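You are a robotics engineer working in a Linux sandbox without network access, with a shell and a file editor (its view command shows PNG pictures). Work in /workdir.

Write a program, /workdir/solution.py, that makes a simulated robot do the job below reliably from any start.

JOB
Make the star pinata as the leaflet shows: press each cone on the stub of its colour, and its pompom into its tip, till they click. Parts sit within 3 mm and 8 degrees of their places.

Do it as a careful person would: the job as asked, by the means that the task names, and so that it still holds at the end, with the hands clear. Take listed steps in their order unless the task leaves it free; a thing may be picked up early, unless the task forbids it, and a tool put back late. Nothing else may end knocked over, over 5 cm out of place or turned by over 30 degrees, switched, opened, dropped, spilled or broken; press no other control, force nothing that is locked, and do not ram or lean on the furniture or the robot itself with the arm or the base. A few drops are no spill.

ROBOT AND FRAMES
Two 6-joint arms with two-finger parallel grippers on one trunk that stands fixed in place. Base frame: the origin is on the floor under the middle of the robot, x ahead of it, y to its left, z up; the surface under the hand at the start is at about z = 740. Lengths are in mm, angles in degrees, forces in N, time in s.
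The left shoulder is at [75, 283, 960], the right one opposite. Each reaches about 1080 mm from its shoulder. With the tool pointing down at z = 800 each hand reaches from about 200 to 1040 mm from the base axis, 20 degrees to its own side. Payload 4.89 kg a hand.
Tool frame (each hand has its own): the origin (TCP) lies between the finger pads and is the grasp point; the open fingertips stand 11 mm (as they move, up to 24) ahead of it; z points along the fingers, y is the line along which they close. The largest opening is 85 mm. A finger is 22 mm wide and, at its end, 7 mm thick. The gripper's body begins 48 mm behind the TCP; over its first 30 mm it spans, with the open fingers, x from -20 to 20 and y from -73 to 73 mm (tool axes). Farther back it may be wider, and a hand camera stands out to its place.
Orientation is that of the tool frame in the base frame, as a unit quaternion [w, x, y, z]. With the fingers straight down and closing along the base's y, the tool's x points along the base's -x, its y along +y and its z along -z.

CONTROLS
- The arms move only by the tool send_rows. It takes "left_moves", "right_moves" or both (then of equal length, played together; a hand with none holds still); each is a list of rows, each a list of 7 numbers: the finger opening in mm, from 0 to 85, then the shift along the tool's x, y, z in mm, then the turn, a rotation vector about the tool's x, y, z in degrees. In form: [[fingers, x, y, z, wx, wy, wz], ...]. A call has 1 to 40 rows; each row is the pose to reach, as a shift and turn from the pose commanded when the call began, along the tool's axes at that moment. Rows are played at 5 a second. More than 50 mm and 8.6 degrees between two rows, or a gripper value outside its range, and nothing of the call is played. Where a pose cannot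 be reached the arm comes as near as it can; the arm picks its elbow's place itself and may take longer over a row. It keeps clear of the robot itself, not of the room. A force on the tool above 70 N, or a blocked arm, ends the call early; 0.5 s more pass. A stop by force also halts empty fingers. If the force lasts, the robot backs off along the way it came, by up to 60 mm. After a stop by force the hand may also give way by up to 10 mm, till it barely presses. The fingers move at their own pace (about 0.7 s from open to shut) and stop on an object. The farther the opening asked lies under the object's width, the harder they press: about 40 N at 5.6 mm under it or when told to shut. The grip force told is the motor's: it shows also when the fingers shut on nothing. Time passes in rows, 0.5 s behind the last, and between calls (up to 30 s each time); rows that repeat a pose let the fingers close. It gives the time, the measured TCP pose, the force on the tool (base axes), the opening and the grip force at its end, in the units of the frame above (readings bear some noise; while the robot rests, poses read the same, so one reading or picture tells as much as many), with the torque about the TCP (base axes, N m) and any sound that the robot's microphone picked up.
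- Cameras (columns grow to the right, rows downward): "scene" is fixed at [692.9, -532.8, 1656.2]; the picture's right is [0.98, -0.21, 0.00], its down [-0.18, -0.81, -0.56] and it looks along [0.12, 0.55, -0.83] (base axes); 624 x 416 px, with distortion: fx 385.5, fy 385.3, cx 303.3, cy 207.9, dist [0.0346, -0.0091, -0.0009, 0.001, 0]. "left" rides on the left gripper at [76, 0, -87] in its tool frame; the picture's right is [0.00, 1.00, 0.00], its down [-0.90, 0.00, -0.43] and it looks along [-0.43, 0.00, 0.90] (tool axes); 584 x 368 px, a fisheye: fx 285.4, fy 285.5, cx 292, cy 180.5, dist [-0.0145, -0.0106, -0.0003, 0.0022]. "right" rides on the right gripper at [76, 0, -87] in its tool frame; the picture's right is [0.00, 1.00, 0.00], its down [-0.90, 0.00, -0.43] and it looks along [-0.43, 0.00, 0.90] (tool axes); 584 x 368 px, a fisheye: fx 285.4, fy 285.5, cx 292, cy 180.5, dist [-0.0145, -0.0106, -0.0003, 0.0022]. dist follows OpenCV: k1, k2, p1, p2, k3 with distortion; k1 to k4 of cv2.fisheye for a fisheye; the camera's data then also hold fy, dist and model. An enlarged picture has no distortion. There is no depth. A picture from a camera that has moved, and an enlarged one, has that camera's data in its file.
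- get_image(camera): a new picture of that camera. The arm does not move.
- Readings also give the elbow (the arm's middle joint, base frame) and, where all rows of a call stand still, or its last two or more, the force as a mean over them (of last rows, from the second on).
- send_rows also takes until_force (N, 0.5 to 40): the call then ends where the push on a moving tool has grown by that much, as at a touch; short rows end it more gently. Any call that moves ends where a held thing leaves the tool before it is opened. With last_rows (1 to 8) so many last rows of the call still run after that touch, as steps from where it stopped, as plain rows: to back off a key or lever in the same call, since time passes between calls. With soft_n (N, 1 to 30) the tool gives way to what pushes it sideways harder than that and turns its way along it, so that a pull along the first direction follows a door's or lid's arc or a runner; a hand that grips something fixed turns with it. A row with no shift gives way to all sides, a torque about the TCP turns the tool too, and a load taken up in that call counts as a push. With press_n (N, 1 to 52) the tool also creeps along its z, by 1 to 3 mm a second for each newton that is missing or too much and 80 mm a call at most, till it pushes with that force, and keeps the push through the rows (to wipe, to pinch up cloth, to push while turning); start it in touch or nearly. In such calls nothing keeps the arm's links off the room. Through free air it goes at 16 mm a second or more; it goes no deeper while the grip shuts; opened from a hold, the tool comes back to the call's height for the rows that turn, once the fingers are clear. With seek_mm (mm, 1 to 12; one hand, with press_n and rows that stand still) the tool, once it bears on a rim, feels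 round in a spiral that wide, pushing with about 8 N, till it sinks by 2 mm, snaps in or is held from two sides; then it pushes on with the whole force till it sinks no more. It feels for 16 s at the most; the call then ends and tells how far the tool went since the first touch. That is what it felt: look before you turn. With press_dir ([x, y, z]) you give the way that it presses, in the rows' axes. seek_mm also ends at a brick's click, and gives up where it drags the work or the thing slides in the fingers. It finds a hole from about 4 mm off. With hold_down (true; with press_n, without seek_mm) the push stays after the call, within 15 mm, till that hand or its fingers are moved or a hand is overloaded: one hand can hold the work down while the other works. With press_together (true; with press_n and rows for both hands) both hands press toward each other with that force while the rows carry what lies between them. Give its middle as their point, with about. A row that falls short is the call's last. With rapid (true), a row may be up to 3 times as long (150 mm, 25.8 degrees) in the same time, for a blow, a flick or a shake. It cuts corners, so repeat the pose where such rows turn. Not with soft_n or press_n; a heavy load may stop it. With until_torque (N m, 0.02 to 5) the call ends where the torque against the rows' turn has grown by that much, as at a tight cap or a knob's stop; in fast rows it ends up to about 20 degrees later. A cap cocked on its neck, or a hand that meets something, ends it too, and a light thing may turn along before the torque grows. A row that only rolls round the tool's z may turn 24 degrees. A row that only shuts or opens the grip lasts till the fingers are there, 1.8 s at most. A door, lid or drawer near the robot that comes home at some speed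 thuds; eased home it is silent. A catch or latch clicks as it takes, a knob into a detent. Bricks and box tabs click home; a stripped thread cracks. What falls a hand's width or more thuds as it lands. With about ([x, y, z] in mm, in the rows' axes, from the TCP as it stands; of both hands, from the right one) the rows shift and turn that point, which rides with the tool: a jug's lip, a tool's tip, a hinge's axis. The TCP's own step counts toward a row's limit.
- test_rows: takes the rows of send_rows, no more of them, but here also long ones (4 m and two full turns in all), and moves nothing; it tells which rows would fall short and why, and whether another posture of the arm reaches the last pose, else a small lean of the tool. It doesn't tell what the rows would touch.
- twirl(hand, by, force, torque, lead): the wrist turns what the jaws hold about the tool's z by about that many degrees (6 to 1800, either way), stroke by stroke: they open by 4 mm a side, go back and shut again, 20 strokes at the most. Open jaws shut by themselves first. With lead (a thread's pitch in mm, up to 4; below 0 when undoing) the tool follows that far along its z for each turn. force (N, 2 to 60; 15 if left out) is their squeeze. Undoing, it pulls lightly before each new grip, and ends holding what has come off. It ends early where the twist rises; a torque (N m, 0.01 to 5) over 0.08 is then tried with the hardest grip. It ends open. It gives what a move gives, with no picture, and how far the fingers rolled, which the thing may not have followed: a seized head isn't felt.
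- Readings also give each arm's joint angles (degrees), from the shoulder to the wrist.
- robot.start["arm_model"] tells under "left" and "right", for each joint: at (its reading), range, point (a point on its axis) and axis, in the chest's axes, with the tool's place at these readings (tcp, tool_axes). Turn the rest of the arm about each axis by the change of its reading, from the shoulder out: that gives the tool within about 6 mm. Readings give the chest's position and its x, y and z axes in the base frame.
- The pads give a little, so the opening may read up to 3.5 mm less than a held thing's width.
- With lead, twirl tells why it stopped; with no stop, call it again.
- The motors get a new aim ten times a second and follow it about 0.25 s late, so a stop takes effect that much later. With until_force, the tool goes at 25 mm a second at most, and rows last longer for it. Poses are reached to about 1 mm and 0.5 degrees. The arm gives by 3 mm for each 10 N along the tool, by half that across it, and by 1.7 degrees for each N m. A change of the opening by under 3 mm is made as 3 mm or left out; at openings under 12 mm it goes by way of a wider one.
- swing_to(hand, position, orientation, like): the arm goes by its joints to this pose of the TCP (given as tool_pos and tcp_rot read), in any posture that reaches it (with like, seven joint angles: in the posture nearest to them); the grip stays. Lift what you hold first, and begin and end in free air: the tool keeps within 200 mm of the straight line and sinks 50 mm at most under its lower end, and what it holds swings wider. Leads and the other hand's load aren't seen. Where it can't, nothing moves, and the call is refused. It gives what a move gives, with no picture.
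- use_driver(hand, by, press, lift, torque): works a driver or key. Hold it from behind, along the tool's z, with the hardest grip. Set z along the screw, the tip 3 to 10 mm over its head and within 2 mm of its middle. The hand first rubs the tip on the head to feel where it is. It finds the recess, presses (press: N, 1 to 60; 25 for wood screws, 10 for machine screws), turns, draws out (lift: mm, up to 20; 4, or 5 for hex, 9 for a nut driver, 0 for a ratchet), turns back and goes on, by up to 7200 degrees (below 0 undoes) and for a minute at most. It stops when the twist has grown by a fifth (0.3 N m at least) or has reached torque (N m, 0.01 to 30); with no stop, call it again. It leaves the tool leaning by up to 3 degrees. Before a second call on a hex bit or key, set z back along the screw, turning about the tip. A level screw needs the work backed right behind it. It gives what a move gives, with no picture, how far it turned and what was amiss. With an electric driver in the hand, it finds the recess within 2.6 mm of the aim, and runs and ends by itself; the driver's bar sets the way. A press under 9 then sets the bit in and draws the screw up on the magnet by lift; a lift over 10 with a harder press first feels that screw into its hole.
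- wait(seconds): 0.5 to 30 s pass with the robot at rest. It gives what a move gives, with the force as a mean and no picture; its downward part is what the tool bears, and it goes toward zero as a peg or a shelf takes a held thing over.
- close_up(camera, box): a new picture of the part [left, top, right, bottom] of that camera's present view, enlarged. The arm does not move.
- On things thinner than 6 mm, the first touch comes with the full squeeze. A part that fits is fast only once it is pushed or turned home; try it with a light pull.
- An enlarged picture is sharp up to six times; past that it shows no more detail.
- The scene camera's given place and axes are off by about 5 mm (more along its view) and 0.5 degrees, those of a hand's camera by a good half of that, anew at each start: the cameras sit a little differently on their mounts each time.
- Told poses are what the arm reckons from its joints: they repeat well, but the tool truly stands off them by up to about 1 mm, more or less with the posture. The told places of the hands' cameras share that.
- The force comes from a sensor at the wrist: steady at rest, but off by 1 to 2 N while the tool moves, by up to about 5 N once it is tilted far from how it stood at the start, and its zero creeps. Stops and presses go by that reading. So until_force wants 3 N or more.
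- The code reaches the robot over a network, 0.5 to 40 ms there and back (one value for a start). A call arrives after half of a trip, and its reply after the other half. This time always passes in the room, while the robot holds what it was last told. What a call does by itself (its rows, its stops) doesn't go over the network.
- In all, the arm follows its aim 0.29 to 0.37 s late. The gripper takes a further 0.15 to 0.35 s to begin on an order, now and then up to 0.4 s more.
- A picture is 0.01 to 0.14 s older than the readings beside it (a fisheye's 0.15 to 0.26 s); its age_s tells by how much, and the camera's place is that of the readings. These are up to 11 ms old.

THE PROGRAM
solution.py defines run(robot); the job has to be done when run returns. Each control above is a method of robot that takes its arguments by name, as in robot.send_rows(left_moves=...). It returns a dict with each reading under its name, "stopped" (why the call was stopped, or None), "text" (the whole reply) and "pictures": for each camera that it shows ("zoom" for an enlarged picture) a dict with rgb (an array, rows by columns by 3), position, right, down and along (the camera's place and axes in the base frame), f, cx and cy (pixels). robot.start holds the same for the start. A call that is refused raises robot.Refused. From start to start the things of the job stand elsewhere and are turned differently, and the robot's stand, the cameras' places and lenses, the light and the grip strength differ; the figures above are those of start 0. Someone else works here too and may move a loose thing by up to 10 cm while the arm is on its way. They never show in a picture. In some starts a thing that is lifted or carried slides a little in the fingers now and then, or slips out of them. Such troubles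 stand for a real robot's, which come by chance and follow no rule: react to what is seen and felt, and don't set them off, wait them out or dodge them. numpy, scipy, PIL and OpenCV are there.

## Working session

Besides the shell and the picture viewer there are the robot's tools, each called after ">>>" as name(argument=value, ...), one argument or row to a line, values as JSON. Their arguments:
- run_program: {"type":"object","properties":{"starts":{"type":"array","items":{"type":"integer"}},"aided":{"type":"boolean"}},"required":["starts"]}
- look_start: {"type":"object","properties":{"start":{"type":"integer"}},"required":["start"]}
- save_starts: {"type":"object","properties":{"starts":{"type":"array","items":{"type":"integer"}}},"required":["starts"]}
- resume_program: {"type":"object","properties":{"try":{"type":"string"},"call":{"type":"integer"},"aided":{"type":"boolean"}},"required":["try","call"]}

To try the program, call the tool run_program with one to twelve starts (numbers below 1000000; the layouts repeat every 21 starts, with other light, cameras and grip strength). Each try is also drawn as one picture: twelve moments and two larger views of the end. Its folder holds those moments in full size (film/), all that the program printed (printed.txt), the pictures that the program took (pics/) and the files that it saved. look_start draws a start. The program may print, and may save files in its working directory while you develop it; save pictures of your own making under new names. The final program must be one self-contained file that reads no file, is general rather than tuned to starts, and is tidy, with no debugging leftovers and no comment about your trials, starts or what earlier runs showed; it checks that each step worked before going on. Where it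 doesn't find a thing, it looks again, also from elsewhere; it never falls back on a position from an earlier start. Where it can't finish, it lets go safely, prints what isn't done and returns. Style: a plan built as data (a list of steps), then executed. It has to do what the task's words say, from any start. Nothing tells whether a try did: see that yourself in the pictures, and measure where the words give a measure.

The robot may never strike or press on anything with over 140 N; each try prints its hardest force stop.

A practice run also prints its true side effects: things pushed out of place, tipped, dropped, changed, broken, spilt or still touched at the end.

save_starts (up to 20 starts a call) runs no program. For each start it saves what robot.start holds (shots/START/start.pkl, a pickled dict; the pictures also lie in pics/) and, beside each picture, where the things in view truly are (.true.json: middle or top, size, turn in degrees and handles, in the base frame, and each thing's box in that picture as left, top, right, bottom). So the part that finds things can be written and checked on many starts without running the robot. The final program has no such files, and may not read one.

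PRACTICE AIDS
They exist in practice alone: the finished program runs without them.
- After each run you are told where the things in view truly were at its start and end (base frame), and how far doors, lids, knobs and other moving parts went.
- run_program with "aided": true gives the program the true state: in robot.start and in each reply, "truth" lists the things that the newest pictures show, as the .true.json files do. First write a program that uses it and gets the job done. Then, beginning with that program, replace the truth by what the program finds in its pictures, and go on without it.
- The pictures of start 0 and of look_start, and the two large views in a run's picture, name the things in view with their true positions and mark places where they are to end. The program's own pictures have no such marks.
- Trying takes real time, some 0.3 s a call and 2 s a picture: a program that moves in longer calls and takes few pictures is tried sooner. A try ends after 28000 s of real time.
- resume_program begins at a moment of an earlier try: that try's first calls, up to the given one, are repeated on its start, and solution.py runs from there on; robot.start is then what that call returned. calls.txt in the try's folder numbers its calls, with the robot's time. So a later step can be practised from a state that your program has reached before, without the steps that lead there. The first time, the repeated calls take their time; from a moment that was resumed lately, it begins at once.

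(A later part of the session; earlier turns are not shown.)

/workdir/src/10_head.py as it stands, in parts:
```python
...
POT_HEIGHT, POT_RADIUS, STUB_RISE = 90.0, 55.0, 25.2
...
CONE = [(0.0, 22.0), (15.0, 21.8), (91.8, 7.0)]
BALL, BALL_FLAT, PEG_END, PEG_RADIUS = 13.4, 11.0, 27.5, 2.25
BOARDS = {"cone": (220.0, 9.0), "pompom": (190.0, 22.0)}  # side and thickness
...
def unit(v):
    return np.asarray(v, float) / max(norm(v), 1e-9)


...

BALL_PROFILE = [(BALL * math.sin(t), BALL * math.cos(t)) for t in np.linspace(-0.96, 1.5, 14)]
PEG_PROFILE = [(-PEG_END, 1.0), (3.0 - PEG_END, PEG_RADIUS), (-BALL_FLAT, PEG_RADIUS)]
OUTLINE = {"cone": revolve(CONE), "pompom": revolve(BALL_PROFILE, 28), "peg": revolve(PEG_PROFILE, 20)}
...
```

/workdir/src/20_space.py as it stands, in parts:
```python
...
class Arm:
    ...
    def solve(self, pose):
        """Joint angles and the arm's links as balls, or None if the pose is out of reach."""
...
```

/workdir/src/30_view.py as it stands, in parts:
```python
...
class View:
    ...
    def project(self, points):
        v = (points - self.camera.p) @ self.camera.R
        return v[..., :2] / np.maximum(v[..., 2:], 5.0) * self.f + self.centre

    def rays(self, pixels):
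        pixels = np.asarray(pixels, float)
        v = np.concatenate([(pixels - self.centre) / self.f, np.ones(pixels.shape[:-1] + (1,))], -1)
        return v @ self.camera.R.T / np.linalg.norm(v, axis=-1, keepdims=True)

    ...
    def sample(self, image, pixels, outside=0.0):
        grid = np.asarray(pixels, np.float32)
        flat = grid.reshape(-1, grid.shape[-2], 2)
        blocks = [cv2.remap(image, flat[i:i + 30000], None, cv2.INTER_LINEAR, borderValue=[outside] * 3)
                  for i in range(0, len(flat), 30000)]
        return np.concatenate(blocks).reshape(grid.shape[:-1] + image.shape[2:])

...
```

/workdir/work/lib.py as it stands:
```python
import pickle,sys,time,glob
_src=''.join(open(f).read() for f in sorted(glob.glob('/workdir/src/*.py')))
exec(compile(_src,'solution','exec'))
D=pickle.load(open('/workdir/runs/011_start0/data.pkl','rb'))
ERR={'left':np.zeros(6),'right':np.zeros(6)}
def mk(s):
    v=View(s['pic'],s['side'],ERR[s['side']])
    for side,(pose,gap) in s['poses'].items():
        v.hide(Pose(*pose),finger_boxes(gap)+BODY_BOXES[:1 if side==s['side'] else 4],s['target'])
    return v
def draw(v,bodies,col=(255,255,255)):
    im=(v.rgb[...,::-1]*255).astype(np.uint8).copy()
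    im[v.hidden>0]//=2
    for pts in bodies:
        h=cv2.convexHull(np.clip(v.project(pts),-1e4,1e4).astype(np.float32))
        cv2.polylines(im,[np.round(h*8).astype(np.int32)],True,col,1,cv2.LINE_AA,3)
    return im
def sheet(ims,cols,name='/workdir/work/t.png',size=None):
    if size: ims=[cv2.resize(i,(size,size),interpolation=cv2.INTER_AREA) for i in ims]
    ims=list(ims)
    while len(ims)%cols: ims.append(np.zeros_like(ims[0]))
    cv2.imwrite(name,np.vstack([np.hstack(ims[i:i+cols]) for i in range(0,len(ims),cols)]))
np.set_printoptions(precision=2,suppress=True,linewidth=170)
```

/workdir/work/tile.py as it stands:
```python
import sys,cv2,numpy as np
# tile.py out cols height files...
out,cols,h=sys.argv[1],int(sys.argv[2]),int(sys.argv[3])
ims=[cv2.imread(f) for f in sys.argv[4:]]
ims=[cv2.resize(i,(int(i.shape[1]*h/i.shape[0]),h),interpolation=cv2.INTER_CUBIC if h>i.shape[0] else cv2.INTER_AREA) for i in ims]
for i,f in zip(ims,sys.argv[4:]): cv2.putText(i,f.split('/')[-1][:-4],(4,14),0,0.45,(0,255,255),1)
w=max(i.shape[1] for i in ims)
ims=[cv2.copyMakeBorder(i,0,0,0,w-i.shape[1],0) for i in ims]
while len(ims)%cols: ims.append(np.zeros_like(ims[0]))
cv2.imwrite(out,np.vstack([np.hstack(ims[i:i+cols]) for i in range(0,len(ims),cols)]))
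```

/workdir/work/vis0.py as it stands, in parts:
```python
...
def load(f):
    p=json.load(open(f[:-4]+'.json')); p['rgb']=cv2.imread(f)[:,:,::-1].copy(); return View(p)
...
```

View /workdir/work/t.png

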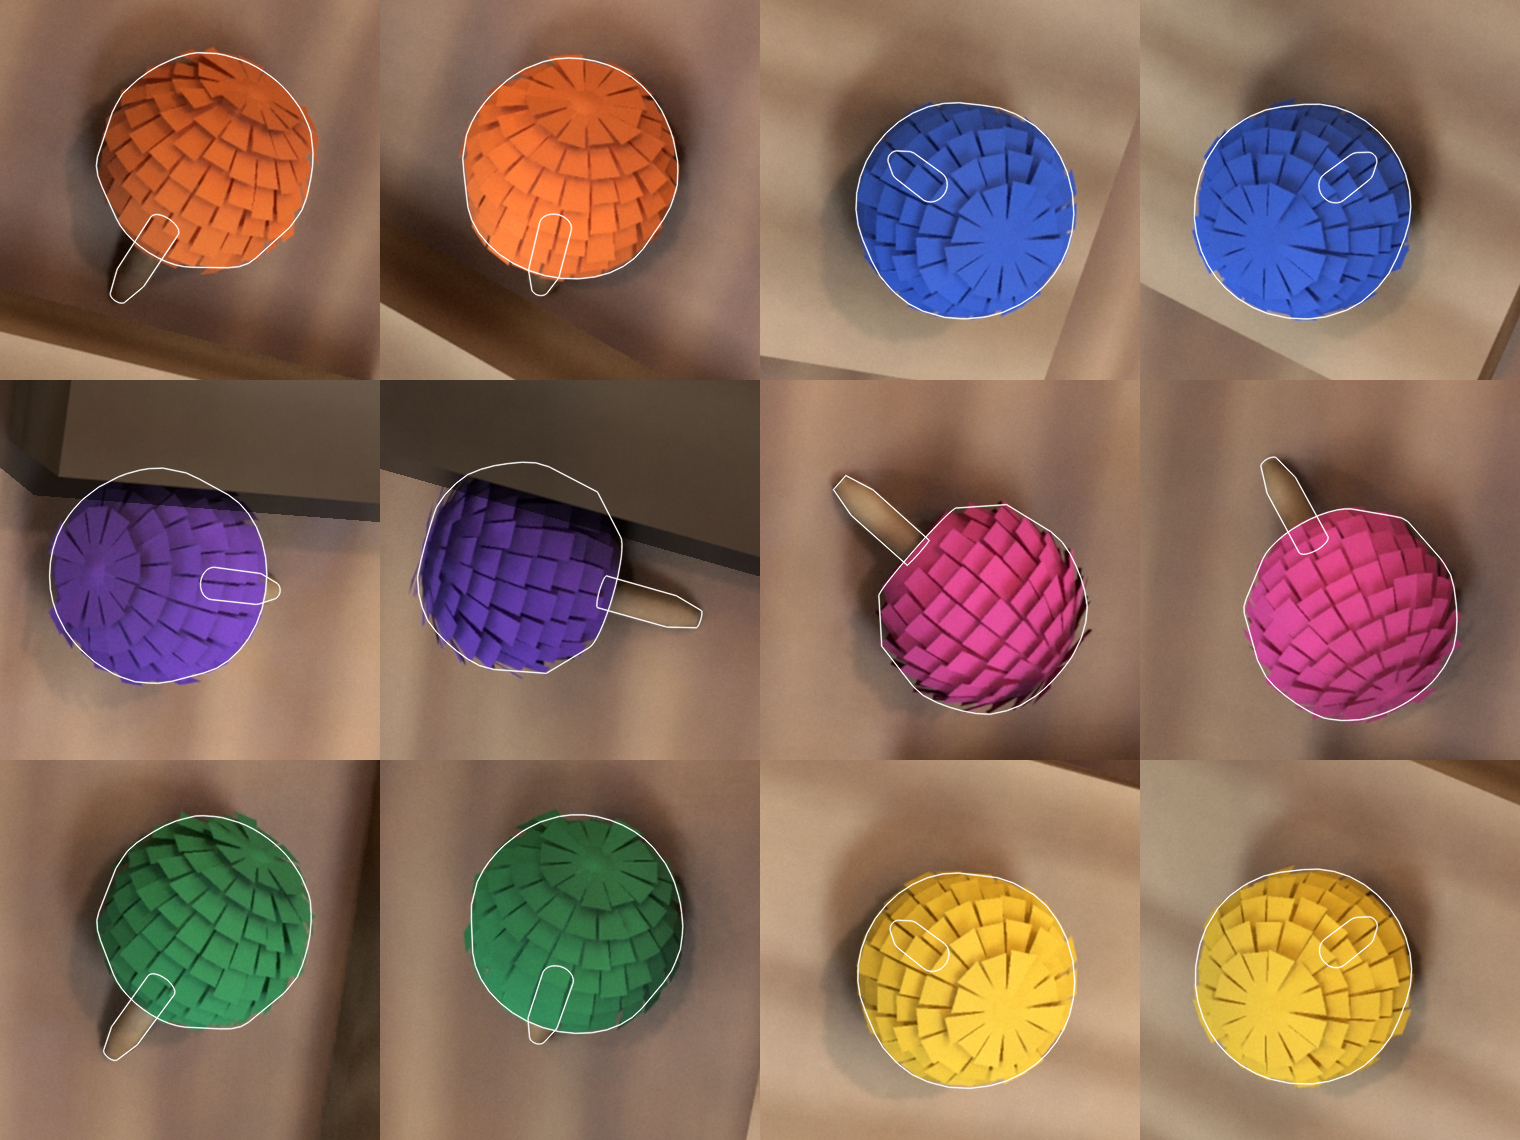

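```bash
cd /workdir; python - <<'E'
import re
s=open('src/10_head.py').read()
s=s.replace("BALL, BALL_FLAT, PEG_END, PEG_RADIUS = 13.4, 11.0, 27.5, 2.25","BALL, FRINGE, BALL_FLAT, PEG_END, PEG_RADIUS = 13.5, 15.0, 12.2, 27.2, 2.4")
s=s.replace("BALL_PROFILE = [(BALL * math.sin(t), BALL * math.cos(t)) for t in np.linspace(-0.96, 1.5, 14)]","BALL_PROFILE = [(FRINGE * math.sin(t), FRINGE * math.cos(t)) for t in np.linspace(-0.95, 1.3, 14)]")
s=s.replace("PEG_PROFILE = [(-PEG_END, 1.0), (3.0 - PEG_END, PEG_RADIUS)","PEG_PROFILE = [(-PEG_END, 1.3), (4.0 - PEG_END, PEG_RADIUS)")
open('src/10_head.py','w').write(s)
E
cat > work/t5.py <<'E'
exec(open('/workdir/work/lib.py').read())
x=pickle.load(open('work/cal0.pkl','rb')); ERR['left']=x[4:10]; ERR['right']=x[10:16]
vs=[mk(s) for s in D['survey']]
X,Y=np.meshgrid(np.arange(500,1300,3.),np.arange(-800,800,3.),indexing='ij')
ims=[]
for v,z in zip(vs,(749,749,762,762)):
    G=np.dstack([X,Y,np.full_like(X,z)]); px=v.project(G)
    rgb=v.sample(v.rgb,px); hid=v.sample(v.hidden,px,1)
    b=cv2.GaussianBlur(rgb,(0,0),1)
    yel=(b[...,1]-b[...,2])/(b[...,0]-b[...,2]+1e-3)
    a=(rgb[...,::-1]*255).astype(np.uint8); a[hid>0]=0
    y=cv2.applyColorMap(np.clip((yel-0.25)*600,0,255).astype(np.uint8),cv2.COLORMAP_JET); y[hid>0]=0
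    ims+=[a,y]
sheet(ims,2)
E
python work/t5.py
```

```text
(no output)
```

View /workdir/work/t.png

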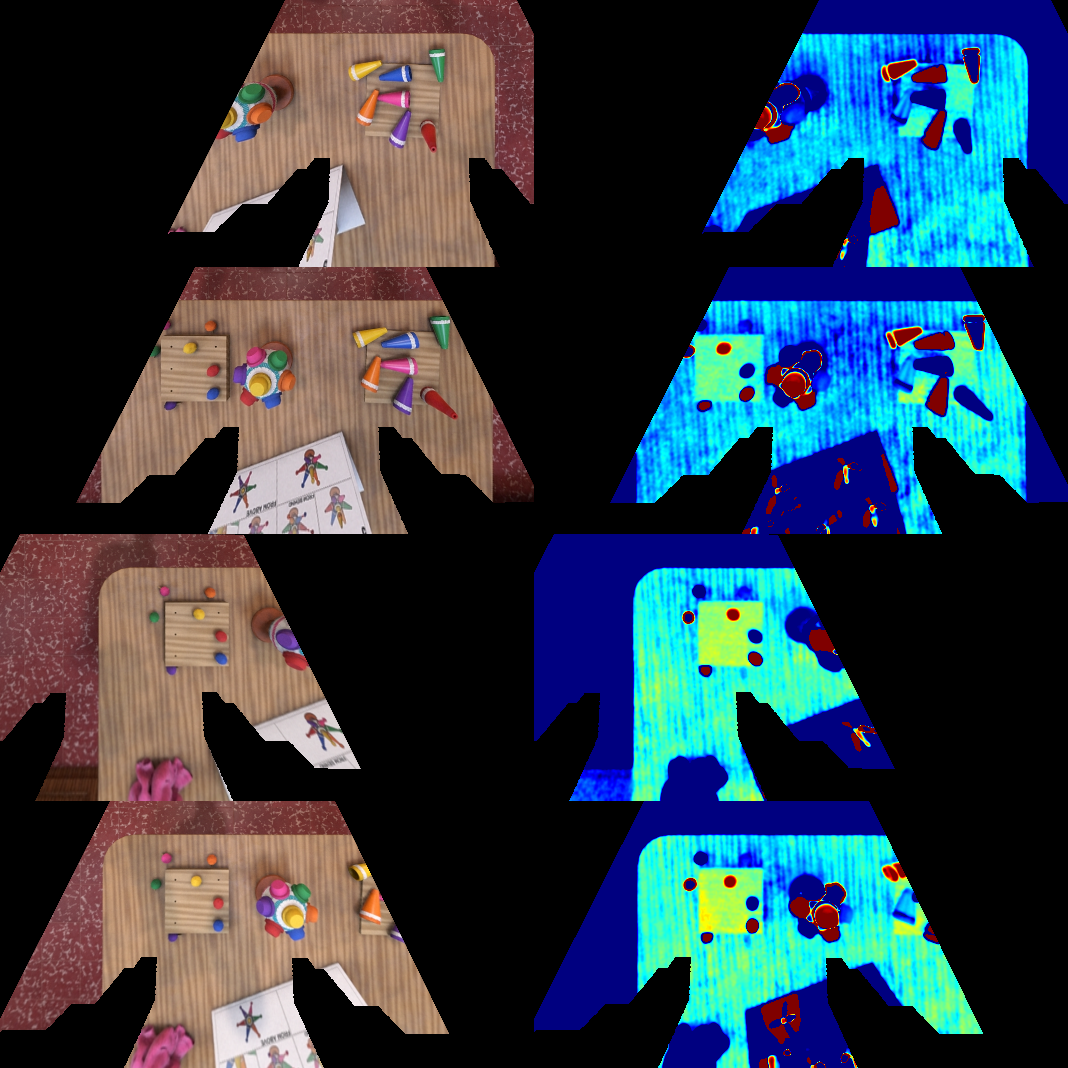

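```bash
cd /workdir; cat > work/t6.py <<'E'
exec(open('/workdir/work/lib.py').read())
import json
vs=[mk(s) for s in D['survey']]
sc=json.load(open('runs/011_start0/pics/000_scene.json')); print(sc)
def tri(obs):
    A=np.zeros((3,3)); b=np.zeros(3)
    for p,d in obs:
        M=np.eye(3)-np.outer(d,d); A+=M; b+=M@p
    return np.linalg.solve(A,b)
def sray(u,v):
    R=np.array([sc['right'],sc['down'],sc['along']]).T
    return np.array(sc['position']),unit(R@[(u-sc['cx'])/sc['f'],(v-sc['cy'])/sc['f'],1])
k=584/600
def hray(i,u,v): return vs[i].camera.p,vs[i].rays(np.array([u*k,v*k]))
print('top left',tri([sray(401,70),hray(0,220,514)]))
print('bottom left',tri([hray(0,213,339),hray(1,349,336),hray(3,480,339)]))
print('bottom right',tri([hray(0,48,390),hray(2,406,388),hray(3,286,390)]))
print('top right',tri([sray(534,171),hray(0,48,553)]))
E
python work/t6.py; python work/tile.py work/t.png 4 260 shots/{1,2,3,5,6,7,9,10,11,12,13,15,16,17,18,19}/pics/000_scene.png
```

```text
{'position': [692.9, -532.8, 1656.2], 'right': [0.977, -0.2133, 0.0], 'down': [-0.1767, -0.8091, -0.5605], 'along': [0.1196, 0.5476, -0.8282], 'f': 385.5, 'cx': 303.3, 'cy': 207.9, 'fy': 385.3, 'dist': [0.0346, -0.0091, -0.0009, 0.001, 0], 'model': 'radial', 'age_s': 0.045}
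top left [1138.88  280.48  998.48]
bottom left [997.29 228.21 746.63]
bottom right [1146.97 -160.71  745.33]
top right [1338.71  -87.15  969.22]
```

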